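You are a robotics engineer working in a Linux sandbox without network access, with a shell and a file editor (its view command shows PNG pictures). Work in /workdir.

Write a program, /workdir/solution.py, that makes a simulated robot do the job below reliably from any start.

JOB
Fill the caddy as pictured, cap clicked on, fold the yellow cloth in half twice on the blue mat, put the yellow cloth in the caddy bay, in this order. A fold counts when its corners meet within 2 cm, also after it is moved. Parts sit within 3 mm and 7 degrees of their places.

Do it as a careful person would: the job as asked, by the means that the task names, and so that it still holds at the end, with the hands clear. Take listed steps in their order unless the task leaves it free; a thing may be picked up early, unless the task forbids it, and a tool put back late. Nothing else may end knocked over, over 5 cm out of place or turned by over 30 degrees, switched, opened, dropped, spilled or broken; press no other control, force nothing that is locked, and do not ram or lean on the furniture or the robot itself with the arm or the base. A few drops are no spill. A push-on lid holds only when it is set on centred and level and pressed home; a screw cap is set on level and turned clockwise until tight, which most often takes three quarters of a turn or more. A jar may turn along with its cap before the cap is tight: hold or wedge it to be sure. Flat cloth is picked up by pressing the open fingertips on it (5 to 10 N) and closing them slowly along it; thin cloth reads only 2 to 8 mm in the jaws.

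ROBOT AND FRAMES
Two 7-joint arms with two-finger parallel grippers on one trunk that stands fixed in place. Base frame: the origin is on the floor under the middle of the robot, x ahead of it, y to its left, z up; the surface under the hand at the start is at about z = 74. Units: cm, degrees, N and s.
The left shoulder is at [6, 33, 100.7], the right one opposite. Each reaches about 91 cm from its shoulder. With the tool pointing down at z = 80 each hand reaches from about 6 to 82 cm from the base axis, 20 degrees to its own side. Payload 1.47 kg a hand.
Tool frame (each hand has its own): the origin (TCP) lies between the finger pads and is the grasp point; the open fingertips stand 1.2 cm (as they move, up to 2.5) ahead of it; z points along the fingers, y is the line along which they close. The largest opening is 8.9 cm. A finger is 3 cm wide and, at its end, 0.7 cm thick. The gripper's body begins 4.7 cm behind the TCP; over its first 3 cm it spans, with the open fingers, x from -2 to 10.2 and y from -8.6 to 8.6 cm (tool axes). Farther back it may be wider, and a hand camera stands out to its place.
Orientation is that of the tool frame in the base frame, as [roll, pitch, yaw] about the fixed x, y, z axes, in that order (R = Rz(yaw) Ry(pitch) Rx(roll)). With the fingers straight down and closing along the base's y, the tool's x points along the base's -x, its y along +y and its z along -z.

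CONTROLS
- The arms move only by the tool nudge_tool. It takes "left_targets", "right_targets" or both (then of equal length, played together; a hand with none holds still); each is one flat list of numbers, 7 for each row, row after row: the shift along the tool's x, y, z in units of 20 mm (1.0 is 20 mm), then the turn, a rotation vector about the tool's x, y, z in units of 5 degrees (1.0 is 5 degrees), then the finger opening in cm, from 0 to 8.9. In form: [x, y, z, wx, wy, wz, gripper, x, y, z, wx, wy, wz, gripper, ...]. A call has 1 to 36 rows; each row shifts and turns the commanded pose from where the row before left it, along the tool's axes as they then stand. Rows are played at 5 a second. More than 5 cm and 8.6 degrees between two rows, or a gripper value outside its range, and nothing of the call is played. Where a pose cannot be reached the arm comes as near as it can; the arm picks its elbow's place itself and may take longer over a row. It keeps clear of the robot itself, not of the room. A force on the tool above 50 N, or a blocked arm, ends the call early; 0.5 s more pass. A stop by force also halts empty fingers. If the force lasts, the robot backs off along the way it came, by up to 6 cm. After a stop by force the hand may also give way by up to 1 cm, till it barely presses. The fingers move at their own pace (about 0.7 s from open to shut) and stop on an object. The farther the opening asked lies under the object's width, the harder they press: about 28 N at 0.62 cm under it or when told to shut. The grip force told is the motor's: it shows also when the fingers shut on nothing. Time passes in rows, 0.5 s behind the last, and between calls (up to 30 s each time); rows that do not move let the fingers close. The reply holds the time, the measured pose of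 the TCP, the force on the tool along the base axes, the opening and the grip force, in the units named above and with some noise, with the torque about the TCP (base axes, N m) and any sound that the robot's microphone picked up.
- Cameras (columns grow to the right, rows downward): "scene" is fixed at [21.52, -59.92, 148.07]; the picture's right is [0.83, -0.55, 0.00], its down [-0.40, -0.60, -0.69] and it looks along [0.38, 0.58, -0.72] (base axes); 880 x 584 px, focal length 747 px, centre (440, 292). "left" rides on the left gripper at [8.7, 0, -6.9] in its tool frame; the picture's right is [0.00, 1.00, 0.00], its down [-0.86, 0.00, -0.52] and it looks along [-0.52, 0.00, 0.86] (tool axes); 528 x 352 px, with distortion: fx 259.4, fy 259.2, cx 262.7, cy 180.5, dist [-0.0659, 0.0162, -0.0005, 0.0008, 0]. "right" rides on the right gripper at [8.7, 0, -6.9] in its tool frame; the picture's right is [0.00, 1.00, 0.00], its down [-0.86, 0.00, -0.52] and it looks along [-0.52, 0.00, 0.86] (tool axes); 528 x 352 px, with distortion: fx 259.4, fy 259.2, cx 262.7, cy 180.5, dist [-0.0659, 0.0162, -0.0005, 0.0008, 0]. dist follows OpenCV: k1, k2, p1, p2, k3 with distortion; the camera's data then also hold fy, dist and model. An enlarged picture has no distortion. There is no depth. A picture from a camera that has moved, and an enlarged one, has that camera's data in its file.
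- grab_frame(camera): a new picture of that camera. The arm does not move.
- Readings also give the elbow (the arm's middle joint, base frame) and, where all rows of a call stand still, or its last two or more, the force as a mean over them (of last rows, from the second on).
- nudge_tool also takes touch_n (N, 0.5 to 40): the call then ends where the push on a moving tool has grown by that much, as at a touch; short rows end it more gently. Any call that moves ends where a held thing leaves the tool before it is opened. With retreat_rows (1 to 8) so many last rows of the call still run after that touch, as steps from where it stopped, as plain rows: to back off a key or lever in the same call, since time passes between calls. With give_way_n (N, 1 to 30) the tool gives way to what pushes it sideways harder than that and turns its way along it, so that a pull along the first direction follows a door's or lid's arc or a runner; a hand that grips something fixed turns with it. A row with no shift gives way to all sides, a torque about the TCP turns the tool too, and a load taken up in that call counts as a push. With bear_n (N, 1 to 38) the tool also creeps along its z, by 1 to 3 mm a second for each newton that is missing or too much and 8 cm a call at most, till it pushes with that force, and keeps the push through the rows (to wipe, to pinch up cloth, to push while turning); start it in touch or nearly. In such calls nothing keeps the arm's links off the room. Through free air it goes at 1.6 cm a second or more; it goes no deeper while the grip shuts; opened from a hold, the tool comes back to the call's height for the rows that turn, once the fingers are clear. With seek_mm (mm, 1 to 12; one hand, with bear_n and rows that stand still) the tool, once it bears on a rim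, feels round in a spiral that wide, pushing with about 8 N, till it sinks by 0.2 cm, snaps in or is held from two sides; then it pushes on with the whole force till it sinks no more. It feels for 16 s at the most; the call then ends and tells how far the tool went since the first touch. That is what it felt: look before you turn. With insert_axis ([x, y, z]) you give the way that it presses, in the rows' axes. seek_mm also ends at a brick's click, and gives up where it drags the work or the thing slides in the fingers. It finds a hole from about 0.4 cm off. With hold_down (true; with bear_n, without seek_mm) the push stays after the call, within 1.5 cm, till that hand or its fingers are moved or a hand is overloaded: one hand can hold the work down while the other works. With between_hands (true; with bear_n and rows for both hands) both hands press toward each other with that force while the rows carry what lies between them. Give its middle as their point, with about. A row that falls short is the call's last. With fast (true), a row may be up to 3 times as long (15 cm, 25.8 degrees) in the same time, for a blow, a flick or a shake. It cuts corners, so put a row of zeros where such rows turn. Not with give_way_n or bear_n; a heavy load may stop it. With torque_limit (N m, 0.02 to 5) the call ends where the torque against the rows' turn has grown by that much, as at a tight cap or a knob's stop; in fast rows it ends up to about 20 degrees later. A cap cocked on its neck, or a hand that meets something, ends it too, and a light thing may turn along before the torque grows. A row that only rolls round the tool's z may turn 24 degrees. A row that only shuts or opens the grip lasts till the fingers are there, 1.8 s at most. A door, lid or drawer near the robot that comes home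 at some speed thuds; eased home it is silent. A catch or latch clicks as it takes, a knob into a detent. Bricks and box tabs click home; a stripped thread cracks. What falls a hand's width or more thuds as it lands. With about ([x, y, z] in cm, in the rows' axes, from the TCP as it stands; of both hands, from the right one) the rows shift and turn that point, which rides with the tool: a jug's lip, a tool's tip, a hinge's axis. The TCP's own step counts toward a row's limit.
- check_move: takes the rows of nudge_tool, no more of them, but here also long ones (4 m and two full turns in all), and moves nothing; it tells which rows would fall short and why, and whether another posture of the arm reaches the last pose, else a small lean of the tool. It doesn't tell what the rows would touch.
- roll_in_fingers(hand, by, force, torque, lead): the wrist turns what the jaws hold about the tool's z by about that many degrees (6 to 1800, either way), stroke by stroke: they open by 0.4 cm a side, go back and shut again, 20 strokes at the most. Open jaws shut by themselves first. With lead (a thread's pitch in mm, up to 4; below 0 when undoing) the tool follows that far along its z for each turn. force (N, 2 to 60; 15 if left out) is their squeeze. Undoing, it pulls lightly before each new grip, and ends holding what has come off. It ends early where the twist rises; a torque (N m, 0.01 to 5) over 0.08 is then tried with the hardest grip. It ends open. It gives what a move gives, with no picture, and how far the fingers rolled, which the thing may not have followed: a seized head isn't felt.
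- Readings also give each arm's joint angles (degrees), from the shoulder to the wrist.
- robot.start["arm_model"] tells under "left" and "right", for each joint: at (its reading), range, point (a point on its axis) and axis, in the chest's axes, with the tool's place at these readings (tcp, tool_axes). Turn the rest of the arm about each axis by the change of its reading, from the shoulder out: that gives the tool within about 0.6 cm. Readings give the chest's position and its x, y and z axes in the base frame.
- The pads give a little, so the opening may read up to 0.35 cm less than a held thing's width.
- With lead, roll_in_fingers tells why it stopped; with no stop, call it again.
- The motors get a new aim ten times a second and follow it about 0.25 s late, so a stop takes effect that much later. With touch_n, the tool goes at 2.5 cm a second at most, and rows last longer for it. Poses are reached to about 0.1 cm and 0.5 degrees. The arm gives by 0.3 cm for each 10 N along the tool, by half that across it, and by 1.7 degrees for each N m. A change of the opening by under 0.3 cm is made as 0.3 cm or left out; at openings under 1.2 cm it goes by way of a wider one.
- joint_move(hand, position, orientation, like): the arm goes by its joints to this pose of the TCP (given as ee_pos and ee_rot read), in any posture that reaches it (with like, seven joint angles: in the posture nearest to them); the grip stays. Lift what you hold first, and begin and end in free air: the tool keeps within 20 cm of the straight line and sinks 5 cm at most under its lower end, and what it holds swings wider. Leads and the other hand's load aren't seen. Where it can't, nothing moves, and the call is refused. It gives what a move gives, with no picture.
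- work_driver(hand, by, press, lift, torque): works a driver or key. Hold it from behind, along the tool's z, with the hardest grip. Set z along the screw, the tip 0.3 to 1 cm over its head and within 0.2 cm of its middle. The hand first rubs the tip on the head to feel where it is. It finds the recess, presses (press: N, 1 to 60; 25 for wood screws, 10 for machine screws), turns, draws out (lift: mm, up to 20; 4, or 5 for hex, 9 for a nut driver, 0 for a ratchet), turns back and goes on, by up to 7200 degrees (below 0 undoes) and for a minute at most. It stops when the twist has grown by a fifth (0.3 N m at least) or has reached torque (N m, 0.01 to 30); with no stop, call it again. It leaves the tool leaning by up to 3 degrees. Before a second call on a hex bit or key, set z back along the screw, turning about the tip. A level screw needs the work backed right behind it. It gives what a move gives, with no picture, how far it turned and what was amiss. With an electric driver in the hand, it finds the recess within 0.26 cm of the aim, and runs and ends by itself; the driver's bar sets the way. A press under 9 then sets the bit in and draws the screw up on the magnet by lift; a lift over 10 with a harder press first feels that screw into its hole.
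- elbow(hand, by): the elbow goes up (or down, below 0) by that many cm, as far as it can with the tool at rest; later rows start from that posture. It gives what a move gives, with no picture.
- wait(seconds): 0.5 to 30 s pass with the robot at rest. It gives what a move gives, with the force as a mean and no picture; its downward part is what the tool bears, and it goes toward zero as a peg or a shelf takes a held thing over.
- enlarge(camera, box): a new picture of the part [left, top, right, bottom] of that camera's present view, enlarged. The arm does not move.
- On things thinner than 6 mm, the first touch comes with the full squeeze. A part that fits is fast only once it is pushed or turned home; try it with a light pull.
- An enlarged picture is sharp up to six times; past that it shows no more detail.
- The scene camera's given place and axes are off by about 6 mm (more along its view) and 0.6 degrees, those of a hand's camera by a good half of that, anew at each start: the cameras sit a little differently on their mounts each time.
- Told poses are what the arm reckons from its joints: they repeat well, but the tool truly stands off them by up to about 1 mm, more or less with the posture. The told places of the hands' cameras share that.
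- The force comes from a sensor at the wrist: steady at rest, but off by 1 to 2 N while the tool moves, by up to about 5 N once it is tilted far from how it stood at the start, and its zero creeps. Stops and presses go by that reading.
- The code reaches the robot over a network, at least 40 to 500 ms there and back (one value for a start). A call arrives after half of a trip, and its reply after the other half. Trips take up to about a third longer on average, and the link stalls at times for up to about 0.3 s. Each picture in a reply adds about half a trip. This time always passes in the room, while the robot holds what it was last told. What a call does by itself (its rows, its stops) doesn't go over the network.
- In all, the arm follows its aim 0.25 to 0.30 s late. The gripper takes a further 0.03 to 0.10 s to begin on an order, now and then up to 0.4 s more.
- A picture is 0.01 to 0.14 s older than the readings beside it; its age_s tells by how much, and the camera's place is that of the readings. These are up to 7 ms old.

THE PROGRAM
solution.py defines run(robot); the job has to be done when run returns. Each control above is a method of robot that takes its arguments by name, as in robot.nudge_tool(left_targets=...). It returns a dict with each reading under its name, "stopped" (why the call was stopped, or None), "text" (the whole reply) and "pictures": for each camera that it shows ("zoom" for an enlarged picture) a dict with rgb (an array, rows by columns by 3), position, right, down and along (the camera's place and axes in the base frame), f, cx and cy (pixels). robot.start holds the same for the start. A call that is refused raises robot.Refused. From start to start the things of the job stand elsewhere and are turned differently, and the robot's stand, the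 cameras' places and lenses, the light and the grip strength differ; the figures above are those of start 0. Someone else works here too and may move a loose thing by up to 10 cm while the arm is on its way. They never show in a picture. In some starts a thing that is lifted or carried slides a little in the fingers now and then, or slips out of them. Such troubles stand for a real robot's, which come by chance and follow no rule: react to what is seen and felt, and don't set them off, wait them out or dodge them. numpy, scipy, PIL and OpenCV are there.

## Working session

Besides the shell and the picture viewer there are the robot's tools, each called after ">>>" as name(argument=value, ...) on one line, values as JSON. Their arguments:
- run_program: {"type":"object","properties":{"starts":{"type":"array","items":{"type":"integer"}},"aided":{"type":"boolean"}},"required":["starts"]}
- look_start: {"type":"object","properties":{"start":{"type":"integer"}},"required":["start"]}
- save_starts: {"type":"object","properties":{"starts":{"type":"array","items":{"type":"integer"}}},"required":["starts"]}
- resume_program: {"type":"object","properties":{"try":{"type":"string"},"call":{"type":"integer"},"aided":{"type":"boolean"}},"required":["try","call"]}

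Start 0 reads:
time: 0.0
left_ee_pos: [41.89, 19.67, 104.27]
left_ee_rot: [-180.0, 0.0, 180.0]
left_wrist_force: [0.0, 0.0, 0.0]
left_wrist_torque: [0.0, 0.0, 0.0]
left_gripper_width: 8.88
left_finger_force: 0.0
left_joint angles: [38.6, -19.5, -15.5, 123.3, -5.3, 75.5, -154.8]
left_elbow: [2.98, 37.22, 129.99]
right_ee_pos: [44.15, -13.92, 105.03]
right_ee_rot: [180.0, 0.0, -180.0]
right_wrist_force: [0.0, 0.0, 0.0]
right_wrist_torque: [0.0, 0.0, 0.0]
right_gripper_width: 8.88
right_finger_force: 0.1
right_joint angles: [83.4, -17.0, -49.7, 113.9, -13.2, 77.6, -142.2]
right_elbow: [9.39, -38.71, 129.7]
chest position: [-0.01, -0.0, 100.7]
chest axes: [[1.0, 0.0004, 0.0], [-0.0004, 1.0, 0.0], [0.0, 0.0, 1.0]]
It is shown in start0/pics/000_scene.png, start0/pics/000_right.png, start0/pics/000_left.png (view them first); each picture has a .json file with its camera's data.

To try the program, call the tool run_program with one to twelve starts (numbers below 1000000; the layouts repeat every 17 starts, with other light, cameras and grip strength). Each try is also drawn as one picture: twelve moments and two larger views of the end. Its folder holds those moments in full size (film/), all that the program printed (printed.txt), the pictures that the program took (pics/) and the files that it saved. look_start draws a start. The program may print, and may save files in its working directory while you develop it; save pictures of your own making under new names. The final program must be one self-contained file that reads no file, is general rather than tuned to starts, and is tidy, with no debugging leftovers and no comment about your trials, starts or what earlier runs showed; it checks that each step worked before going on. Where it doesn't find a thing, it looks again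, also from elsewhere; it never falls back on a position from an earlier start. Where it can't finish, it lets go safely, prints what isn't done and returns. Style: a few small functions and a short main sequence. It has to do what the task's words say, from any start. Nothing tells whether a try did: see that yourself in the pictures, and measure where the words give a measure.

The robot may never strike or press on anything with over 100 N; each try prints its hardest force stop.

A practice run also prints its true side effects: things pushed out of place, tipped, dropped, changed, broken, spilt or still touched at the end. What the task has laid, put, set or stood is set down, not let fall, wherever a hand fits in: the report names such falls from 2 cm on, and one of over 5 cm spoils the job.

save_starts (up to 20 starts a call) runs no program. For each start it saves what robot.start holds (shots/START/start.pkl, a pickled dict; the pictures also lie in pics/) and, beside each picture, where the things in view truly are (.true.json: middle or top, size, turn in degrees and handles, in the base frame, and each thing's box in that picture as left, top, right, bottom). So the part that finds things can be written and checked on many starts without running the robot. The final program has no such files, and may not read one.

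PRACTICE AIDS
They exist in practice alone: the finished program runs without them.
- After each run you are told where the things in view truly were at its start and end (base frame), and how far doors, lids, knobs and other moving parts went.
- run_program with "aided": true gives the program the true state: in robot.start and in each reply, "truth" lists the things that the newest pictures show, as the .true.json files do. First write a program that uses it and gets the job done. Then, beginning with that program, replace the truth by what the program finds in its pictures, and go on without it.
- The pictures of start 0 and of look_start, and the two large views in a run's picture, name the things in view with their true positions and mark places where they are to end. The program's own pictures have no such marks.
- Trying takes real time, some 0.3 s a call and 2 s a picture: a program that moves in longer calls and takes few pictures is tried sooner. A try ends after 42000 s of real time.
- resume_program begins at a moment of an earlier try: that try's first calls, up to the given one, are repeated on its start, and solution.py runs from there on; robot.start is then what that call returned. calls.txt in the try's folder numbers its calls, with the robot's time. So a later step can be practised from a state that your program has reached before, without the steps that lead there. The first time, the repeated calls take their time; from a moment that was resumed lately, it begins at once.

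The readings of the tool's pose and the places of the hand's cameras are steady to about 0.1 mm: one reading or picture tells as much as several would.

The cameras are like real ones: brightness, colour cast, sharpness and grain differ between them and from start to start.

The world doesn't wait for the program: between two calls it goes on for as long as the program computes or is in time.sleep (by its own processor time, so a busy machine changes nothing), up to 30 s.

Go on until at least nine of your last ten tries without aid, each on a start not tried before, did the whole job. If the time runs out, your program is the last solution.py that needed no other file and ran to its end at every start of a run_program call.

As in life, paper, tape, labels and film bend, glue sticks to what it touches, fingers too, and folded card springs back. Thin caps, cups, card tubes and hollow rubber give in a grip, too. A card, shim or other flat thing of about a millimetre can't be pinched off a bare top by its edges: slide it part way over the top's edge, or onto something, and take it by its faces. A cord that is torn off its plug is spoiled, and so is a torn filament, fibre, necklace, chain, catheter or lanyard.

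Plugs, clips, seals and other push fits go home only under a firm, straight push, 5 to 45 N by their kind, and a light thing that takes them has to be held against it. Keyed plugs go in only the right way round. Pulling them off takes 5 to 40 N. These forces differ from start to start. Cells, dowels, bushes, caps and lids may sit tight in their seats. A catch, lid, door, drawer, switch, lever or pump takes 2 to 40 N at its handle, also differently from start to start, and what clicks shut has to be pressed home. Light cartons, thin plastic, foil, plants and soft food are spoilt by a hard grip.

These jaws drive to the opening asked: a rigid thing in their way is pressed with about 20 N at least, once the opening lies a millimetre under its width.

```bash
cd /workdir; ls -laR . | head -50; cat start0/pics/*.json; nproc; free -g; python3 -V
```

```text
.:
total 16
drwxr-xr-x  4 agent agent 4096 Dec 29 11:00 .
drwxr-xr-x 22 root  root  4096 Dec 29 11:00 ..
drwxr-xr-x  2 agent agent 4096 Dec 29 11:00 pics
drwxr-xr-x  3 agent agent 4096 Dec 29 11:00 start0

./pics:
total 8
drwxr-xr-x 2 agent agent 4096 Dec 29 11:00 .
drwxr-xr-x 4 agent agent 4096 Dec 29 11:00 ..

./start0:
total 12
drwxr-xr-x 3 agent agent 4096 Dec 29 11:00 .
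drwxr-xr-x 4 agent agent 4096 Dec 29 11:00 ..
drwxr-xr-x 2 agent agent 4096 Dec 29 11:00 pics

./start0/pics:
total 1172
drwxr-xr-x 2 agent agent   4096 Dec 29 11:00 .
drwxr-xr-x 3 agent agent   4096 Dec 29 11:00 ..
-rw-r--r-- 1 agent agent    272 Jan  1  1970 000_left.json
-rw-r--r-- 1 agent agent 239907 Jan  1  1970 000_left.png
-rw-r--r-- 1 agent agent    271 Jan  1  1970 000_right.json
-rw-r--r-- 1 agent agent 255505 Jan  1  1970 000_right.png
-rw-r--r-- 1 agent agent    194 Jan  1  1970 000_scene.json
-rw-r--r-- 1 agent agent 677561 Jan  1  1970 000_scene.png
{"position": [33.24, 19.68, 111.13], "right": [-0.0011, 1.0, 0.0002], "down": [0.8548, 0.0008, 0.5191], "along": [0.5191, 0.0007, -0.8548], "f": 259.4, "cx": 262.7, "cy": 180.5, "fy": 259.2, "dist": [-0.0659, 0.0162, -0.0005, 0.0008, 0], "model": "radial", "age_s": 0.039}{"position": [35.46, -13.92, 112.02], "right": [-0.0015, 1.0, 0.0001], "down": [0.855, 0.0012, 0.5186], "along": [0.5186, 0.0009, -0.855], "f": 259.4, "cx": 262.7, "cy": 180.5, "fy": 259.2, "dist": [-0.0659, 0.0162, -0.0005, 0.0008, 0], "model": "radial", "age_s": 0.034}{"position": [21.52, -59.92, 148.07], "right": [0.8325, -0.5541, 0.0], "down": [-0.4001, -0.601, -0.6919], "along": [0.3834, 0.576, -0.722], "f": 747.2, "cx": 440.0, "cy": 292.0, "age_s": 0.045}2
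               total        used        free      shared  buff/cache   available
Mem:               3           0           3           0           0           3
Swap:              0           0           0
Python 3.13.15
```

View /workdir/start0/pics/000_scene.png

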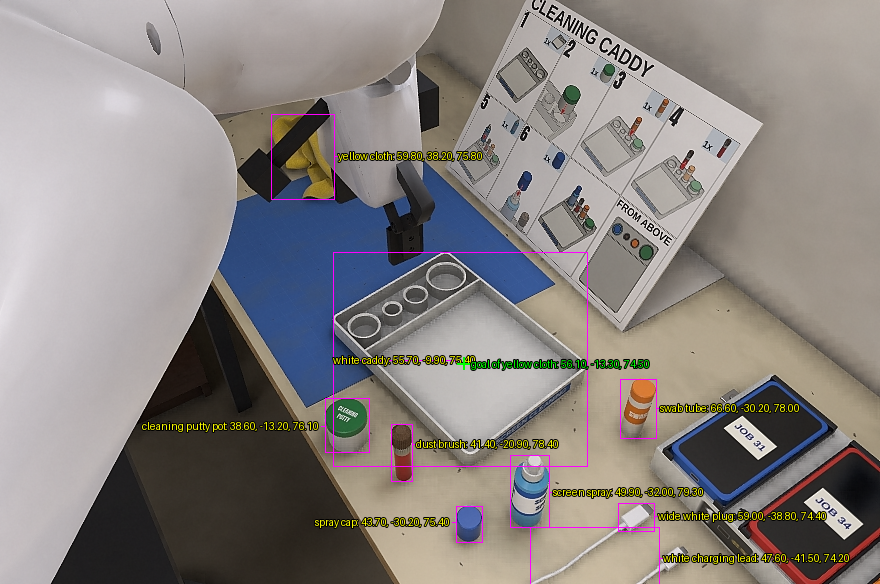

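View /workdir/start0/pics/000_right.png

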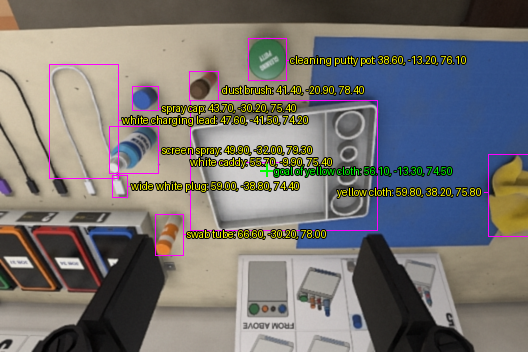

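View /workdir/start0/pics/000_left.png

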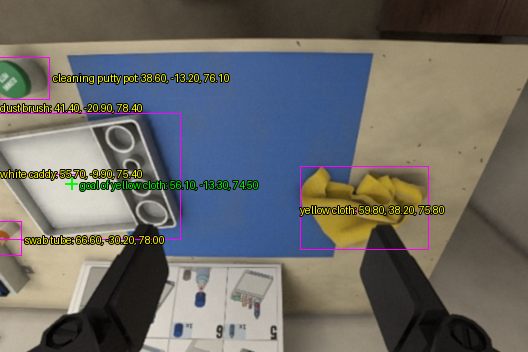

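>>> save_starts(starts=[0,1,2,3,4,5,6,7,8,9,10,11,12,13,14,15,16])

```text
shots/0: start.pkl, pics/000_scene.true.json, pics/000_right.true.json, pics/000_left.true.json
shots/1: start.pkl, pics/000_scene.true.json, pics/000_right.true.json, pics/000_left.true.json
shots/2: start.pkl, pics/000_scene.true.json, pics/000_right.true.json, pics/000_left.true.json
shots/3: start.pkl, pics/000_scene.true.json, pics/000_right.true.json, pics/000_left.true.json
shots/4: start.pkl, pics/000_scene.true.json, pics/000_right.true.json, pics/000_left.true.json
shots/5: start.pkl, pics/000_scene.true.json, pics/000_right.true.json, pics/000_left.true.json
shots/6: start.pkl, pics/000_scene.true.json, pics/000_right.true.json, pics/000_left.true.json
shots/7: start.pkl, pics/000_scene.true.json, pics/000_right.true.json, pics/000_left.true.json
shots/8: start.pkl, pics/000_scene.true.json, pics/000_right.true.json, pics/000_left.true.json
shots/9: start.pkl, pics/000_scene.true.json, pics/000_right.true.json, pics/000_left.true.json
shots/10: start.pkl, pics/000_scene.true.json, pics/000_right.true.json, pics/000_left.true.json
shots/11: start.pkl, pics/000_scene.true.json, pics/000_right.true.json, pics/000_left.true.json
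shots/12: start.pkl, pics/000_scene.true.json, pics/000_right.true.json, pics/000_left.true.json
shots/13: start.pkl, pics/000_scene.true.json, pics/000_right.true.json, pics/000_left.true.json
shots/14: start.pkl, pics/000_scene.true.json, pics/000_right.true.json, pics/000_left.true.json
shots/15: start.pkl, pics/000_scene.true.json, pics/000_right.true.json, pics/000_left.true.json
shots/16: start.pkl, pics/000_scene.true.json, pics/000_right.true.json, pics/000_left.true.json
```

```bash
cd /workdir; ls -R shots/0; cat shots/0/pics/*.true.json; python3 -c "
import pickle
s=pickle.load(open('shots/0/start.pkl','rb'))
for k,v in s.items():
    if k=='pictures':
        for c,p in v.items(): print(c,{a:(b.shape if hasattr(b,'shape') else b) for a,b in p.items()})
    else: print(k,v)
"; pip list 2>/dev/null
```

```text
shots/0:
pics
start.pkl

shots/0/pics:
000_left.json
000_left.png
000_left.true.json
000_right.json
000_right.png
000_right.true.json
000_scene.json
000_scene.png
000_scene.true.json
{"time_s": 0.0, "things": [{"name": "white caddy", "centre": [55.7, -9.9, 75.4], "size": [19.6, 26.6, 2.6], "yaw": 7.0, "tilt": 1, "foot_top_z": [74.0, 76.9], "box": [-9, 113, 180, 239]}, {"name": "screen spray", "centre": [49.9, -32.0, 79.3], "size": [3.4, 3.4, 10.6], "yaw": -61.0, "tilt": 0, "foot_top_z": [74.0, 84.6]}, {"name": "dust brush", "centre": [41.4, -20.9, 78.4], "size": [2.1, 2.1, 8.8], "yaw": -99.0, "tilt": 0, "foot_top_z": [74.0, 82.8], "box": [-9, 92, -3, 103]}, {"name": "swab tube", "centre": [66.6, -30.2, 78.0], "size": [2.6, 2.6, 8.0], "yaw": 61.0, "tilt": 0, "foot_top_z": [74.0, 82.0], "box": [-9, 221, 21, 255]}, {"name": "cleaning putty pot", "centre": [38.6, -13.2, 76.1], "size": [4.7, 4.7, 4.2], "yaw": -60.0, "tilt": 0, "foot_top_z": [74.0, 78.2], "box":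 [-9, 57, 49, 99]}, {"name": "spray cap", "centre": [43.7, -30.2, 75.4], "size": [2.6, 2.6, 2.8], "yaw": -171.0, "tilt": 0, "foot_top_z": [74.0, 76.8]}, {"name": "yellow cloth", "centre": [59.8, 38.2, 75.8], "corners": [[53.0, 28.9, 74.2], [59.7, 26.3, 76.8], [70.9, 39.2, 74.1], [56.4, 46.8, 75.3]], "top_z": 80.2, "own_corners": [[63.3, 43.2, 74.1], [55.2, 40.1, 74.1], [53.0, 28.9, 74.2], [70.9, 39.2, 74.1]], "lies_open": 0.27, "box": [300, 166, 428, 249]}, {"name": "blue mat", "top": [55.2, 13.5, 74.1], "size": [41.0, 38.0], "yaw": -90.0}, {"name": "caddy bay", "top": [56.1, -13.3, 74.5], "size": [18.8, 18.8], "yaw": 7.0}, {"name": "white charging lead", "centre": [47.6, -41.5, 74.2], "corners": [[40.2, -39.3, 74.2], [40.2, -43.5, 74.2], [57.2, -44.2, 74.4], [56.9, -38.8, 74.4]], "top_z": 74.4}, {"name": "wide white plug", "centre": [59.0, -38.8, 74.4], "size": [1.6, 0.9, 4.4], "yaw": -90.0, "tilt": 90, "foot_top_z": [74.0, 74.9]}]}{"time_s": 0.0, "things": [{"name": "white caddy", "centre": [55.7, -9.9, 75.4], "size": [19.6, 26.6, 2.6], "yaw": 7.0, "tilt": 1, "foot_top_z": [74.0, 76.9], "box": [190, 100, 377, 230]}, {"name": "screen spray", "centre": [49.9, -32.0, 79.3], "size": [3.4, 3.4, 10.6], "yaw": -61.0, "tilt": 0, "foot_top_z": [74.0, 84.6], "box": [109, 126, 158, 173]}, {"name": "dust brush", "centre": [41.4, -20.9, 78.4], "size": [2.1, 2.1, 8.8], "yaw": -99.0, "tilt": 0, "foot_top_z": [74.0, 82.8], "box": [189, 71, 218, 100]}, {"name": "swab tube", "centre": [66.6, -30.2, 78.0], "size": [2.6, 2.6, 8.0], "yaw": 61.0, "tilt": 0, "foot_top_z": [74.0, 82.0], "box": [155, 214, 183, 255]}, {"name": "cleaning putty pot", "centre": [38.6, -13.2, 76.1], "size": [4.7, 4.7, 4.2], "yaw": -60.0, "tilt": 0, "foot_top_z": [74.0, 78.2], "box": [248, 38, 286, 80]}, {"name": "spray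 cap", "centre": [43.7, -30.2, 75.4], "size": [2.6, 2.6, 2.8], "yaw": -171.0, "tilt": 0, "foot_top_z": [74.0, 76.8], "box": [132, 86, 158, 110]}, {"name": "yellow cloth", "centre": [59.8, 38.2, 75.8], "corners": [[53.0, 28.9, 74.2], [59.7, 26.3, 76.8], [70.9, 39.2, 74.1], [56.4, 46.8, 75.3]], "top_z": 80.2, "own_corners": [[63.3, 43.2, 74.1], [55.2, 40.1, 74.1], [53.0, 28.9, 74.2], [70.9, 39.2, 74.1]], "lies_open": 0.27, "box": [488, 154, 536, 236]}, {"name": "blue mat", "top": [55.2, 13.5, 74.1], "size": [41.0, 38.0], "yaw": -90.0}, {"name": "caddy bay", "top": [56.1, -13.3, 74.5], "size": [18.8, 18.8], "yaw": 7.0}, {"name": "white charging lead", "centre": [47.6, -41.5, 74.2], "corners": [[40.2, -39.3, 74.2], [40.2, -43.5, 74.2], [57.2, -44.2, 74.4], [56.9, -38.8, 74.4]], "top_z": 74.4, "box": [49, 64, 118, 178]}, {"name": "wide white plug", "centre": [59.0, -38.8, 74.4], "size": [1.6, 0.9, 4.4], "yaw": -90.0, "tilt": 90, "foot_top_z": [74.0, 74.9], "box": [112, 175, 127, 197]}]}{"time_s": 0.0, "things": [{"name": "white caddy", "centre": [55.7, -9.9, 75.4], "size": [19.6, 26.6, 2.6], "yaw": 7.0, "tilt": 1, "foot_top_z": [74.0, 76.9], "box": [333, 252, 587, 466]}, {"name": "screen spray", "centre": [49.9, -32.0, 79.3], "size": [3.4, 3.4, 10.6], "yaw": -61.0, "tilt": 0, "foot_top_z": [74.0, 84.6], "box": [510, 455, 549, 527]}, {"name": "dust brush", "centre": [41.4, -20.9, 78.4], "size": [2.1, 2.1, 8.8], "yaw": -99.0, "tilt": 0, "foot_top_z": [74.0, 82.8], "box": [391, 424, 412, 481]}, {"name": "swab tube", "centre": [66.6, -30.2, 78.0], "size": [2.6, 2.6, 8.0], "yaw": 61.0, "tilt": 0, "foot_top_z": [74.0, 82.0], "box": [620, 379, 656, 438]}, {"name": "cleaning putty pot", "centre": [38.6, -13.2, 76.1], "size": [4.7, 4.7, 4.2], "yaw": -60.0, "tilt": 0, "foot_top_z": [74.0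, 78.2], "box": [325, 398, 369, 452]}, {"name": "spray cap", "centre": [43.7, -30.2, 75.4], "size": [2.6, 2.6, 2.8], "yaw": -171.0, "tilt": 0, "foot_top_z": [74.0, 76.8], "box": [456, 506, 482, 542]}, {"name": "yellow cloth", "centre": [59.8, 38.2, 75.8], "corners": [[53.0, 28.9, 74.2], [59.7, 26.3, 76.8], [70.9, 39.2, 74.1], [56.4, 46.8, 75.3]], "top_z": 80.2, "own_corners": [[63.3, 43.2, 74.1], [55.2, 40.1, 74.1], [53.0, 28.9, 74.2], [70.9, 39.2, 74.1]], "lies_open": 0.27, "box": [271, 114, 334, 199]}, {"name": "blue mat", "top": [55.2, 13.5, 74.1], "size": [41.0, 38.0], "yaw": -90.0}, {"name": "caddy bay", "top": [56.1, -13.3, 74.5], "size": [18.8, 18.8], "yaw": 7.0}, {"name": "white charging lead", "centre": [47.6, -41.5, 74.2], "corners": [[40.2, -39.3, 74.2], [40.2, -43.5, 74.2], [57.2, -44.2, 74.4], [56.9, -38.8, 74.4]], "top_z": 74.4, "box": [530, 527, 659, 584]}, {"name": "wide white plug", "centre": [59.0, -38.8, 74.4], "size": [1.6, 0.9, 4.4], "yaw": -90.0, "tilt": 90, "foot_top_z": [74.0, 74.9], "box": [618, 503, 654, 531]}]}stopped None
text time: 0.0
left_ee_pos: [41.89, 19.67, 104.27]
left_ee_rot: [-180.0, 0.0, 180.0]
left_wrist_force: [0.0, 0.0, 0.0]
left_wrist_torque: [0.0, 0.0, 0.0]
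left_gripper_width: 8.88
left_finger_force: 0.0
left_joint angles: [38.6, -19.5, -15.5, 123.3, -5.3, 75.5, -154.8]
left_elbow: [2.98, 37.22, 129.99]
right_ee_pos: [44.15, -13.92, 105.03]
right_ee_rot: [180.0, 0.0, -180.0]
right_wrist_force: [0.0, 0.0, 0.0]
right_wrist_torque: [0.0, 0.0, 0.0]
right_gripper_width: 8.88
right_finger_force: 0.1
right_joint angles: [83.4, -17.0, -49.7, 113.9, -13.2, 77.6, -142.2]
right_elbow: [9.39, -38.71, 129.7]
chest position: [-0.01, -0.0, 100.7]
chest axes: [[1.0, 0.0004, 0.0], [-0.0004, 1.0, 0.0], [0.0, 0.0, 1.0]]
time 0.0
left_ee_pos [41.89, 19.67, 104.27]
left_ee_rot [-180.0, 0.0, 180.0]
left_wrist_force [0.0, 0.0, 0.0]
left_wrist_torque [0.0, 0.0, 0.0]
left_gripper_width 8.88
left_finger_force 0.0
left_joint angles [38.6, -19.5, -15.5, 123.3, -5.3, 75.5, -154.8]
left_elbow [2.98, 37.22, 129.99]
right_ee_pos [44.15, -13.92, 105.03]
right_ee_rot [180.0, 0.0, -180.0]
right_wrist_force [0.0, 0.0, 0.0]
right_wrist_torque [0.0, 0.0, 0.0]
right_gripper_width 8.88
right_finger_force 0.1
right_joint angles [83.4, -17.0, -49.7, 113.9, -13.2, 77.6, -142.2]
right_elbow [9.39, -38.71, 129.7]
chest position [-0.01, -0.0, 100.7]
chest axes [[1.0, 0.0004, 0.0], [-0.0004, 1.0, 0.0], [0.0, 0.0, 1.0]]
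scene {'position': (3,), 'right': (3,), 'down': (3,), 'along': (3,), 'f': 747.2, 'cx': 440.0, 'cy': 292.0, 'age_s': 0.045, 'rgb': (584, 880, 3)}
right {'position': (3,), 'right': (3,), 'down': (3,), 'along': (3,), 'f': 259.4, 'cx': 262.7, 'cy': 180.5, 'fy': 259.2, 'dist': (5,), 'model': 'radial', 'age_s': 0.034, 'rgb': (352, 528, 3)}
left {'position': (3,), 'right': (3,), 'down': (3,), 'along': (3,), 'f': 259.4, 'cx': 262.7, 'cy': 180.5, 'fy': 259.2, 'dist': (5,), 'model': 'radial', 'age_s': 0.039, 'rgb': (352, 528, 3)}
arm_model {'left': {'at': [38.58, -19.48, -15.52, 123.34, -5.28, 75.51, -154.76], 'range': [[-175.0, 175.0], [-116.0, 118.0], [-175.0, 175.0], [-3.0, 181.0], [-175.0, 175.0], [-95.0, 178.0], [-175.0, 175.0]], 'point': [[6.0, 33.0, 0.0], [6.0, 33.0, 0.0], [-1.64, 39.09, 27.62], [2.97, 37.22, 29.31], [35.01, 22.9, 28.23], [35.01, 22.9, 28.23], [41.89, 19.66, 18.53]], 'axis': [[0.0, 0.0, -1.0], [0.6236, 0.7817, 0.0], [0.2607, -0.2079, -0.9428], [0.4037, 0.9105, -0.0892], [-0.8759, 0.4128, 0.2498], [0.4263, 0.9046, -0.0001], [-0.0003, 0.0003, 1.0]], 'slides': [False, False, False, False, False, False, False], 'tcp': [41.9, 19.65, 3.55], 'tool_axes': [[-1.0, -0.0001, -0.0003], [-0.0001, 1.0, -0.0003], [0.0003, -0.0003, -1.0]]}, 'right': {'at': [83.39, -16.97, -49.68, 113.93, -13.17, 77.59, -142.16], 'range': [[-175.0, 175.0], [-116.0, 118.0], [-175.0, 175.0], [-3.0, 181.0], [-175.0, 175.0], [-95.0, 178.0], [-175.0, 175.0]], 'point': [[6.0, -33.0, 0.0], [6.0, -33.0, 0.0], [5.02, -41.5, 28.02], [9.37, -38.73, 29.02], [38.14, -18.6, 29.01], [38.14, -18.6, 29.01], [44.13, -13.93, 19.31]], 'axis': [[0.0, 0.0, 1.0], [-0.9934, 0.115, 0.0], [-0.0336, -0.29, 0.9564], [-0.5589, 0.7988, 0.2226], [0.771, 0.5994, -0.2153], [-0.6138, 0.7895, 0.0001], [-0.0004, -0.0002, -1.0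]], 'slides': [False, False, False, False, False, False, False], 'tcp': [44.13, -13.94, 4.33], 'tool_axes': [[-1.0, -0.0004, 0.0004], [-0.0004, 1.0, -0.0002], [-0.0004, -0.0002, -1.0]]}}
```

```bash
cd /workdir; mkdir -p tmp; cat > montage.py <<'E'
import sys,cv2,numpy as np
def montage(ims,cols,out,scale=1.0,labels=None):
    ims=[cv2.imread(i) if isinstance(i,str) else i for i in ims]
    if scale!=1: ims=[cv2.resize(i,None,fx=scale,fy=scale,interpolation=cv2.INTER_AREA if scale<1 else cv2.INTER_CUBIC) for i in ims]
    h=max(i.shape[0] for i in ims);w=max(i.shape[1] for i in ims)
    rows=(len(ims)+cols-1)//cols
    M=np.zeros((rows*h,cols*w,3),np.uint8)
    for k,i in enumerate(ims):
        if i.ndim==2: i=np.dstack([i]*3)
        i=i.copy()
        if labels: cv2.putText(i,str(labels[k]),(4,18),0,0.6,(0,0,255),2)
        M[k//cols*h:k//cols*h+i.shape[0],k%cols*w:k%cols*w+i.shape[1]]=i
    cv2.imwrite(out,M)
E
python3 -c "
from montage import *
montage([f'shots/{i}/pics/000_scene.png' for i in range(0,9)],3,'tmp/a.png',0.75,list(range(0,9)))
montage([f'shots/{i}/pics/000_scene.png' for i in range(9,17)],3,'tmp/b.png',0.75,list(range(9,17)))
"
python3 - <<'E'
import json,pickle
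for i in range(17):
    T={}
    for c in ['scene','left','right']:
        for t in json.load(open(f'/workdir/shots/{i}/pics/000_{c}.true.json'))['things']: T[t['name']]=t
    s=pickle.load(open(f'/workdir/shots/{i}/start.pkl','rb'))
    print('==',i,s['left_ee_pos'],s['right_ee_pos'],s['pictures']['scene']['position'],s['chest position'])
    for n,t in T.items():
        print('  ',n,t.get('centre',t.get('top')),t.get('size'),t.get('yaw'),t.get('tilt'),t.get('lies_open',''),t.get('top_z',''))
E
```

```text
== 0 [41.89, 19.67, 104.27] [44.15, -13.92, 105.03] [ 21.52 -59.92 148.07] [-0.01, -0.0, 100.7]
   white caddy [55.7, -9.9, 75.4] [19.6, 26.6, 2.6] 7.0 1  
   screen spray [49.9, -32.0, 79.3] [3.4, 3.4, 10.6] -61.0 0  
   dust brush [41.4, -20.9, 78.4] [2.1, 2.1, 8.8] -99.0 0  
   swab tube [66.6, -30.2, 78.0] [2.6, 2.6, 8.0] 61.0 0  
   cleaning putty pot [38.6, -13.2, 76.1] [4.7, 4.7, 4.2] -60.0 0  
   spray cap [43.7, -30.2, 75.4] [2.6, 2.6, 2.8] -171.0 0  
   yellow cloth [59.8, 38.2, 75.8] None None None 0.27 80.2
   blue mat [55.2, 13.5, 74.1] [41.0, 38.0] -90.0 None  
   caddy bay [56.1, -13.3, 74.5] [18.8, 18.8] 7.0 None  
   white charging lead [47.6, -41.5, 74.2] None None None  74.4
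   wide white plug [59.0, -38.8, 74.4] [1.6, 0.9, 4.4] -90.0 90  
== 1 [39.45, 24.16, 108.31] [44.3, -13.6, 99.32] [  6.7   75.97 143.05] [0.0, -0.01, 100.7]
   white caddy [51.6, -12.5, 75.4] [19.6, 26.6, 2.6] 175.0 1  
   screen spray [48.1, -31.0, 79.3] [3.4, 3.4, 10.6] -137.0 0  
   dust brush [34.2, -30.2, 78.4] [2.1, 2.1, 8.8] -90.0 0  
   swab tube [36.2, -22.2, 78.0] [2.6, 2.6, 8.0] -93.0 0  
   cleaning putty pot [36.6, -15.0, 76.1] [4.7, 4.7, 4.2] -91.0 0  
   spray cap [58.1, -30.9, 75.4] [2.6, 2.6, 2.8] 18.0 0  
   yellow cloth [50.4, 28.5, 75.8] None None None 0.27 80.0
   blue mat [50.2, 8.5, 74.1] [41.0, 38.0] -90.0 None  
   caddy bay [51.8, -9.0, 74.6] [18.8, 18.8] 175.0 None  
   wide white plug [54.0, -43.8, 74.4] [1.6, 0.9, 4.4] -90.0 90  
   white charging lead [42.6, -46.5, 74.2] None None None  74.4
   caddy leaflet [79.6, 6.6, 87.3] [42.0, 19.3, 26.5] -88.0 0  
   blue cased phone [68.2, -45.1, 78.9] [7.8, 16.4, 1.4] -90.0 0  
   slim white plug [54.0, -49.2, 74.4] [1.2, 0.8, 3.8] -90.0 90  
== 2 [43.67, 15.34, 101.59] [55.18, -27.5, 99.15] [   5.86 -104.13  215.65] [0.01, -0.0, 100.71]
   white caddy [71.5, -26.7, 75.3] [19.6, 26.6, 2.6] 90.0 0  
   screen spray [50.6, -35.0, 79.3] [3.4, 3.4, 10.6] 127.0 0  
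   dust brush [51.7, -14.4, 78.4] [2.1, 2.1, 8.8] -119.0 0  
   swab tube [51.9, -19.1, 78.0] [2.6, 2.6, 8.0] 110.0 0  
   cleaning putty pot [46.2, -15.1, 76.1] [4.7, 4.7, 4.2] -90.0 0  
   spray cap [52.1, -25.4, 75.4] [2.6, 2.6, 2.8] -150.0 0  
   yellow cloth [62.4, 31.7, 75.7] None None None 0.25 79.5
   blue mat [60.2, 8.5, 74.1] [41.0, 38.0] -90.0 None  
   caddy bay [75.0, -26.7, 74.4] [18.8, 18.8] 90.0 None  
   wide white plug [64.0, -43.8, 74.4] [1.6, 0.9, 4.4] -90.0 90  
   white charging lead [52.6, -46.5, 74.2] None None None  74.4
   slim white plug [64.0, -49.2, 74.4] [1.2, 0.8, 3.8] -90.0 90  
   blue cased phone [78.2, -45.1, 78.9] [7.8, 16.4, 1.4] -90.0 0  
   wide black plug [64.0, -54.8, 74.4] [1.6, 0.9, 4.4] -90.0 90  
   black charging lead [52.6, -57.5, 74.2] None None None  74.4
   red cased phone [78.2, -55.5, 78.9] [7.8, 16.4, 1.4] -90.0 0  
== 3 [41.61, 20.25, 102.27] [41.47, -20.52, 103.41] [ 20.01  75.5  151.67] [-0.01, -0.01, 100.7]
   white caddy [47.9, -19.4, 75.3] [19.6, 26.6, 2.6] -88.0 0  
   screen spray [35.5, -35.0, 79.3] [3.4, 3.4, 10.6] -30.0 0  
   dust brush [31.2, -22.0, 78.4] [2.1, 2.1, 8.8] -90.0 0  
   swab tube [29.4, -14.8, 78.0] [2.6, 2.6, 8.0] -55.0 0  
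   cleaning putty pot [28.9, -27.8, 76.1] [4.7, 4.7, 4.2] -117.0 0  
   spray cap [43.3, -35.9, 75.4] [2.6, 2.6, 2.8] 68.0 0  
   yellow cloth [48.3, 37.9, 75.4] None None None 0.29 78.7
   blue mat [45.2, 13.5, 74.1] [41.0, 38.0] -90.0 None  
   caddy bay [44.4, -19.5, 74.4] [18.8, 18.8] -88.0 None  
   wide white plug [49.0, -38.8, 74.4] [1.6, 0.9, 4.4] -90.0 90  
   white charging lead [37.6, -41.5, 74.2] None None None  74.4
   blue cased phone [63.2, -40.1, 78.9] [7.8, 16.4, 1.4] -90.0 0  
   slim white plug [49.0, -44.2, 74.4] [1.2, 0.8, 3.8] -90.0 90  
   caddy leaflet [74.9, 12.5, 87.3] [42.0, 19.3, 26.5] -91.0 0  
   wide black plug [49.0, -49.8, 74.4] [1.6, 0.9, 4.4] -90.0 90  
   black charging lead [37.6, -52.5, 74.2] None None None  74.4
== 4 [41.49, 20.52, 108.14] [41.07, -21.36, 107.1] [ -8.2  -84.55 230.44] [0.02, 0.0, 100.7]
   white caddy [64.4, -28.7, 75.3] [19.6, 26.6, 2.6] 97.0 0  
   screen spray [45.0, -40.2, 79.3] [3.4, 3.4, 10.6] -88.0 0  
   dust brush [42.9, -20.1, 78.4] [2.1, 2.1, 8.8] -89.0 0  
   swab tube [44.6, -28.2, 78.0] [2.6, 2.6, 8.0] 89.0 0  
   cleaning putty pot [62.3, -13.5, 76.2] [4.7, 4.7, 4.2] 93.0 2  
   spray cap [45.1, -33.6, 75.4] [2.6, 2.6, 2.8] -102.0 0  
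   yellow cloth [60.0, 38.2, 75.6] None None None 0.27 79.8
   blue mat [60.2, 8.5, 74.1] [41.0, 38.0] -90.0 None  
   caddy bay [67.9, -28.3, 74.4] [18.8, 18.8] 97.0 None  
   white charging lead [52.6, -46.5, 74.2] None None None  74.4
== 5 [45.65, 27.72, 99.95] [37.37, -11.69, 107.49] [ 18.19 -56.71 144.73] [-0.0, 0.01, 100.7]
   white caddy [64.8, -13.2, 75.3] [19.6, 26.6, 2.6] -93.0 0  
   screen spray [43.5, -29.3, 79.3] [3.4, 3.4, 10.6] 145.0 0  
   dust brush [46.2, -22.3, 78.4] [2.1, 2.1, 8.8] -58.0 0  
   swab tube [50.5, -27.7, 78.0] [2.6, 2.6, 8.0] -115.0 0  
   cleaning putty pot [44.9, -10.1, 76.1] [4.7, 4.7, 4.2] -86.0 0  
   spray cap [44.2, -16.3, 75.4] [2.6, 2.6, 2.8] 38.0 0  
   yellow cloth [63.6, 51.4, 75.7] None None None 0.27 80.0
   blue mat [60.2, 18.5, 74.1] [41.0, 38.0] -90.0 None  
   caddy bay [61.3, -13.0, 74.4] [18.8, 18.8] -93.0 None  
   white charging lead [52.6, -36.5, 74.2] None None None  74.4
== 6 [37.22, 12.19, 107.42] [42.61, -18.17, 105.21] [ 23.48  72.76 144.31] [0.0, -0.0, 100.71]
   white caddy [66.6, -19.5, 75.4] [19.6, 26.6, 2.6] -169.0 0  
   screen spray [61.3, -39.1, 79.3] [3.4, 3.4, 10.6] 94.0 0  
   dust brush [51.4, -25.6, 78.4] [2.1, 2.1, 8.8] -75.0 0  
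   swab tube [43.9, -28.2, 78.0] [2.6, 2.6, 8.0] -127.0 0  
   cleaning putty pot [46.3, -18.1, 76.1] [4.7, 4.7, 4.2] -99.0 0  
   spray cap [54.3, -40.4, 75.4] [2.6, 2.6, 2.8] -72.0 0  
   yellow cloth [56.4, 31.2, 75.6] None None None 0.26 79.6
   blue mat [60.2, 8.5, 74.1] [41.0, 38.0] -90.0 None  
   caddy bay [65.9, -16.1, 74.5] [18.8, 18.8] -169.0 None  
   white charging lead [52.6, -46.5, 74.2] None None None  74.4
== 7 [45.56, 24.16, 102.15] [42.34, -18.84, 104.76] [  3.64  79.11 192.51] [0.01, 0.02, 100.7]
   white caddy [57.5, -23.6, 75.3] [19.6, 26.6, 2.6] 90.0 0  
   screen spray [67.4, -9.0, 79.3] [3.4, 3.4, 10.6] 37.0 0  
   dust brush [39.4, -22.4, 78.4] [2.1, 2.1, 8.8] -72.0 0  
   swab tube [38.8, -27.5, 78.0] [2.6, 2.6, 8.0] -95.0 0  
   cleaning putty pot [38.6, -12.6, 76.1] [4.7, 4.7, 4.2] -159.0 0  
   spray cap [40.1, -34.3, 75.4] [2.6, 2.6, 2.8] -26.0 0  
   yellow cloth [59.1, 39.0, 75.7] None None None 0.26 79.5
   blue mat [55.2, 13.5, 74.1] [41.0, 38.0] -90.0 None  
   caddy bay [61.0, -23.6, 74.4] [18.8, 18.8] 90.0 None  
   white charging lead [47.6, -41.5, 74.2] None None None  74.4
   wide white plug [59.0, -38.8, 74.4] [1.6, 0.9, 4.4] -90.0 90  
   slim white plug [59.0, -44.2, 74.4] [1.2, 0.8, 3.8] -90.0 90  
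== 8 [37.29, 11.84, 107.62] [48.05, -24.38, 101.36] [ 39.65  74.66 136.11] [0.01, 0.0, 100.71]
   white caddy [74.5, -17.4, 75.4] [19.6, 26.6, 2.6] -172.0 1  
   screen spray [60.0, -42.5, 79.3] [3.4, 3.4, 10.6] 134.0 0  
   dust brush [56.6, -29.3, 78.4] [2.1, 2.1, 8.8] -128.0 0  
   swab tube [53.4, -40.6, 78.0] [2.6, 2.6, 8.0] -23.0 0  
   cleaning putty pot [58.9, -19.3, 76.1] [4.7, 4.7, 4.2] -179.0 0  
   spray cap [83.0, -37.7, 75.4] [2.6, 2.6, 2.8] 76.0 0  
   yellow cloth [74.4, 23.8, 75.7] None None None 0.29 80.3
   blue mat [70.2, 3.5, 74.1] [41.0, 38.0] -90.0 None  
   caddy bay [74.0, -13.9, 74.6] [18.8, 18.8] -172.0 None  
   white charging lead [62.6, -51.5, 74.2] None None None  74.4
   wide white plug [74.0, -48.8, 74.4] [1.6, 0.9, 4.4] -90.0 90  
== 9 [41.53, 29.98, 101.82] [45.13, -10.29, 101.34] [ 12.74 -75.92 112.27] [-0.02, -0.0, 100.68]
   white caddy [53.7, -9.4, 75.4] [19.6, 26.6, 2.6] 176.0 1  
   screen spray [39.8, -29.0, 79.3] [3.4, 3.4, 10.6] 63.0 0  
   dust brush [37.0, -15.8, 78.4] [2.1, 2.1, 8.8] -107.0 0  
   swab tube [35.9, -22.1, 78.0] [2.6, 2.6, 8.0] -57.0 0  
   cleaning putty pot [35.2, -10.5, 76.1] [4.7, 4.7, 4.2] -87.0 0  
   spray cap [55.8, -30.6, 75.4] [2.6, 2.6, 2.8] 45.0 0  
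   yellow cloth [47.3, 41.6, 75.9] None None None 0.25 80.0
   blue mat [50.2, 13.5, 74.1] [41.0, 38.0] -90.0 None  
   caddy bay [53.9, -5.9, 74.6] [18.8, 18.8] 176.0 None  
   wide white plug [54.0, -38.8, 74.4] [1.6, 0.9, 4.4] -90.0 90  
   white charging lead [42.6, -41.5, 74.2] None None None  74.4
   caddy leaflet [78.8, 11.8, 87.3] [42.0, 19.3, 26.5] -90.0 0  
   blue cased phone [68.2, -40.1, 78.9] [7.8, 16.4, 1.4] -90.0 0  
   slim white plug [54.0, -44.2, 74.4] [1.2, 0.8, 3.8] -90.0 90  
== 10 [39.62, 23.87, 105.62] [45.47, -8.61, 99.59] [ 26.35 -39.04 166.22] [0.0, 0.01, 100.7]
   white caddy [59.7, -13.3, 75.3] [19.6, 26.6, 2.6] -90.0 0  
   screen spray [46.5, -29.4, 79.3] [3.4, 3.4, 10.6] 103.0 0  
   dust brush [40.1, -18.7, 78.4] [2.1, 2.1, 8.8] -79.0 0  
   swab tube [42.2, -23.1, 78.0] [2.6, 2.6, 8.0] 81.0 0  
   cleaning putty pot [40.8, -11.4, 76.1] [4.7, 4.7, 4.2] -3.0 0  
   spray cap [39.2, -4.8, 75.4] [2.6, 2.6, 2.8] 154.0 0  
   yellow cloth [53.9, 44.8, 75.7] None None None 0.28 79.9
   blue mat [55.2, 18.5, 74.1] [41.0, 38.0] -90.0 None  
   caddy bay [56.2, -13.3, 74.4] [18.8, 18.8] -90.0 None  
   white charging lead [47.6, -36.5, 74.2] None None None  74.4
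   wide white plug [59.0, -33.8, 74.4] [1.6, 0.9, 4.4] -90.0 90  
   slim white plug [59.0, -39.2, 74.4] [1.2, 0.8, 3.8] -90.0 90  
   blue cased phone [73.2, -35.1, 78.9] [7.8, 16.4, 1.4] -90.0 0  
== 11 [44.0, 14.18, 100.98] [52.65, -24.58, 98.91] [ 44.72 -79.85 139.36] [-0.02, 0.01, 100.7]
   white caddy [74.7, -28.3, 75.3] [19.6, 26.6, 2.6] -90.0 0  
   screen spray [62.8, -43.4, 79.3] [3.4, 3.4, 10.6] -25.0 0  
   dust brush [56.2, -32.0, 78.4] [2.1, 2.1, 8.8] -90.0 0  
   swab tube [53.4, -27.6, 78.0] [2.6, 2.6, 8.0] 25.0 0  
   cleaning putty pot [55.0, -21.2, 76.1] [4.7, 4.7, 4.2] -150.0 0  
   spray cap [55.0, -37.2, 75.4] [2.6, 2.6, 2.8] -67.0 0  
   yellow cloth [73.0, 25.7, 75.7] None None None 0.26 79.3
   blue mat [70.2, 3.5, 74.1] [41.0, 38.0] -90.0 None  
   caddy bay [71.2, -28.3, 74.4] [18.8, 18.8] -90.0 None  
   white charging lead [62.6, -51.5, 74.2] None None None  74.4
   wide white plug [74.0, -48.8, 74.4] [1.6, 0.9, 4.4] -90.0 90  
   marker pen [34.0, 53.6, 86.9] [13.5, 2.0, 1.8] 5.0 0  
   slim white plug [74.0, -54.2, 74.4] [1.2, 0.8, 3.8] -90.0 90  
== 12 [42.29, 18.74, 107.06] [42.57, -18.21, 104.24] [ 13.65 -74.79 185.87] [-0.0, -0.01, 100.71]
   white caddy [63.4, -15.2, 75.4] [19.6, 26.6, 2.6] -14.0 0  
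   screen spray [48.7, -37.6, 79.3] [3.4, 3.4, 10.6] -39.0 0  
   dust brush [46.2, -32.0, 78.4] [2.1, 2.1, 8.8] -116.0 0  
   swab tube [56.0, -39.3, 78.0] [2.6, 2.6, 8.0] 64.0 0  
   cleaning putty pot [46.5, -14.3, 76.1] [4.7, 4.7, 4.2] 7.0 0  
   spray cap [41.6, -35.9, 75.4] [2.6, 2.6, 2.8] 101.0 0  
   yellow cloth [66.9, 32.5, 75.8] None None None 0.24 79.5
   blue mat [60.2, 8.5, 74.1] [41.0, 38.0] -90.0 None  
   caddy bay [62.5, -18.6, 74.5] [18.8, 18.8] -14.0 None  
   white charging lead [52.6, -46.5, 74.2] None None None  74.4
   wide white plug [64.0, -43.8, 74.4] [1.6, 0.9, 4.4] -90.0 90  
== 13 [43.69, 15.4, 98.75] [44.29, -67.66, 102.76] [  9.04 -99.65 127.91] [0.01, 0.01, 100.71]
   white caddy [65.5, -16.8, 75.4] [19.6, 26.6, 2.6] -175.0 0  
   screen spray [47.9, -36.8, 79.3] [3.4, 3.4, 10.6] -136.0 0  
   dust brush [54.2, -34.5, 78.4] [2.1, 2.1, 8.8] -116.0 0  
   swab tube [50.0, -19.3, 78.0] [2.6, 2.6, 8.0] 7.0 0  
   cleaning putty pot [43.5, -14.7, 76.1] [4.7, 4.7, 4.2] 47.0 0  
   spray cap [68.0, -37.7, 75.4] [2.6, 2.6, 2.8] -49.0 0  
   yellow cloth [55.9, 35.5, 75.9] None None None 0.26 80.1
   blue mat [60.2, 8.5, 74.1] [41.0, 38.0] -90.0 None  
   caddy bay [65.2, -13.3, 74.5] [18.8, 18.8] -175.0 None  
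   purple charging lead [52.6, -68.5, 74.2] None None None  74.4
   black charging lead [52.6, -57.5, 74.2] None None None  74.4
   wide purple plug [64.0, -65.8, 74.4] [1.6, 0.9, 4.4] -90.0 90  
   slim purple plug [64.1, -71.2, 74.4] [1.2, 0.8, 3.8] -90.0 90  
   slim black plug [64.0, -60.2, 74.4] [1.2, 0.8, 3.8] -90.0 90  
   white charging lead [52.6, -46.5, 74.2] None None None  74.4
   wide black plug [64.0, -54.8, 74.4] [1.6, 0.9, 4.4] -90.0 90  
== 14 [45.93, 21.13, 105.64] [44.88, -11.25, 103.06] [ 45.56 -68.53 142.52] [0.0, 0.01, 100.72]
   white caddy [74.7, -18.3, 75.3] [19.6, 26.6, 2.6] -90.0 0  
   screen spray [72.1, -32.1, 79.3] [3.4, 3.4, 10.6] -104.0 0  
   dust brush [54.4, -22.4, 78.4] [2.1, 2.1, 8.8] -67.0 0  
   swab tube [55.6, -17.7, 78.0] [2.6, 2.6, 8.0] -111.0 0  
   cleaning putty pot [55.2, -10.3, 76.1] [4.7, 4.7, 4.2] -42.0 0  
   spray cap [57.3, -30.6, 75.4] [2.6, 2.6, 2.8] -116.0 0  
   yellow cloth [66.6, 41.5, 75.8] None None None 0.27 80.4
   blue mat [70.2, 13.5, 74.1] [41.0, 38.0] -90.0 None  
   caddy bay [71.2, -18.3, 74.4] [18.8, 18.8] -90.0 None  
== 15 [40.35, 22.67, 103.02] [43.6, -15.62, 101.21] [ 13.49 -73.82 181.83] [0.0, -0.01, 100.7]
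   white caddy [65.8, -14.7, 75.4] [19.6, 26.6, 2.6] 13.0 0  
   screen spray [43.6, -28.9, 79.3] [3.4, 3.4, 10.6] -91.0 0  
   dust brush [50.4, -21.9, 78.4] [2.1, 2.1, 8.8] -83.0 0  
   swab tube [45.2, -23.3, 78.0] [2.6, 2.6, 8.0] -54.0 0  
   cleaning putty pot [49.2, -14.3, 76.1] [4.7, 4.7, 4.2] -86.0 0  
   spray cap [56.1, -32.8, 75.4] [2.6, 2.6, 2.8] -178.0 0  
   yellow cloth [56.0, 41.0, 75.6] None None None 0.25 79.5
   blue mat [60.2, 13.5, 74.1] [41.0, 38.0] -90.0 None  
   caddy bay [66.6, -18.1, 74.5] [18.8, 18.8] 13.0 None  
   white charging lead [52.6, -41.5, 74.2] None None None  74.4
   wide white plug [64.0, -38.8, 74.4] [1.6, 0.9, 4.4] -90.0 90  
   slim white plug [64.0, -44.2, 74.4] [1.2, 0.8, 3.8] -90.0 90  
== 16 [58.05, 31.67, 99.16] [44.6, -12.29, 99.6] [ 20.54 -62.99 190.07] [0.01, -0.0, 100.69]
   white caddy [67.2, -6.1, 75.4] [19.6, 26.6, 2.6] -1.0 0  
   screen spray [49.5, -29.3, 79.3] [3.4, 3.4, 10.6] -112.0 0  
   dust brush [43.5, -14.9, 78.4] [2.1, 2.1, 8.8] -113.0 0  
   swab tube [49.6, -15.7, 78.0] [2.6, 2.6, 8.0] 63.0 0  
   cleaning putty pot [47.7, -4.4, 76.1] [4.7, 4.7, 4.2] -67.0 0  
   spray cap [64.8, -27.1, 75.4] [2.6, 2.6, 2.8] 135.0 0  
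   yellow cloth [61.5, 50.0, 75.7] None None None 0.26 79.6
   blue mat [60.2, 18.5, 74.1] [41.0, 38.0] -90.0 None  
   caddy bay [67.1, -9.6, 74.5] [18.8, 18.8] -1.0 None  
   white charging lead [52.6, -36.5, 74.2] None None None  74.4
   caddy leaflet [89.8, 16.5, 87.3] [42.0, 19.3, 26.5] -90.0 0  
   wide white plug [64.0, -33.8, 74.4] [1.6, 0.9, 4.4] -90.0 90  
   slim white plug [64.0, -39.2, 74.4] [1.2, 0.8, 3.8] -90.0 90  
   black charging lead [52.6, -47.5, 74.2] None None None  74.4
```

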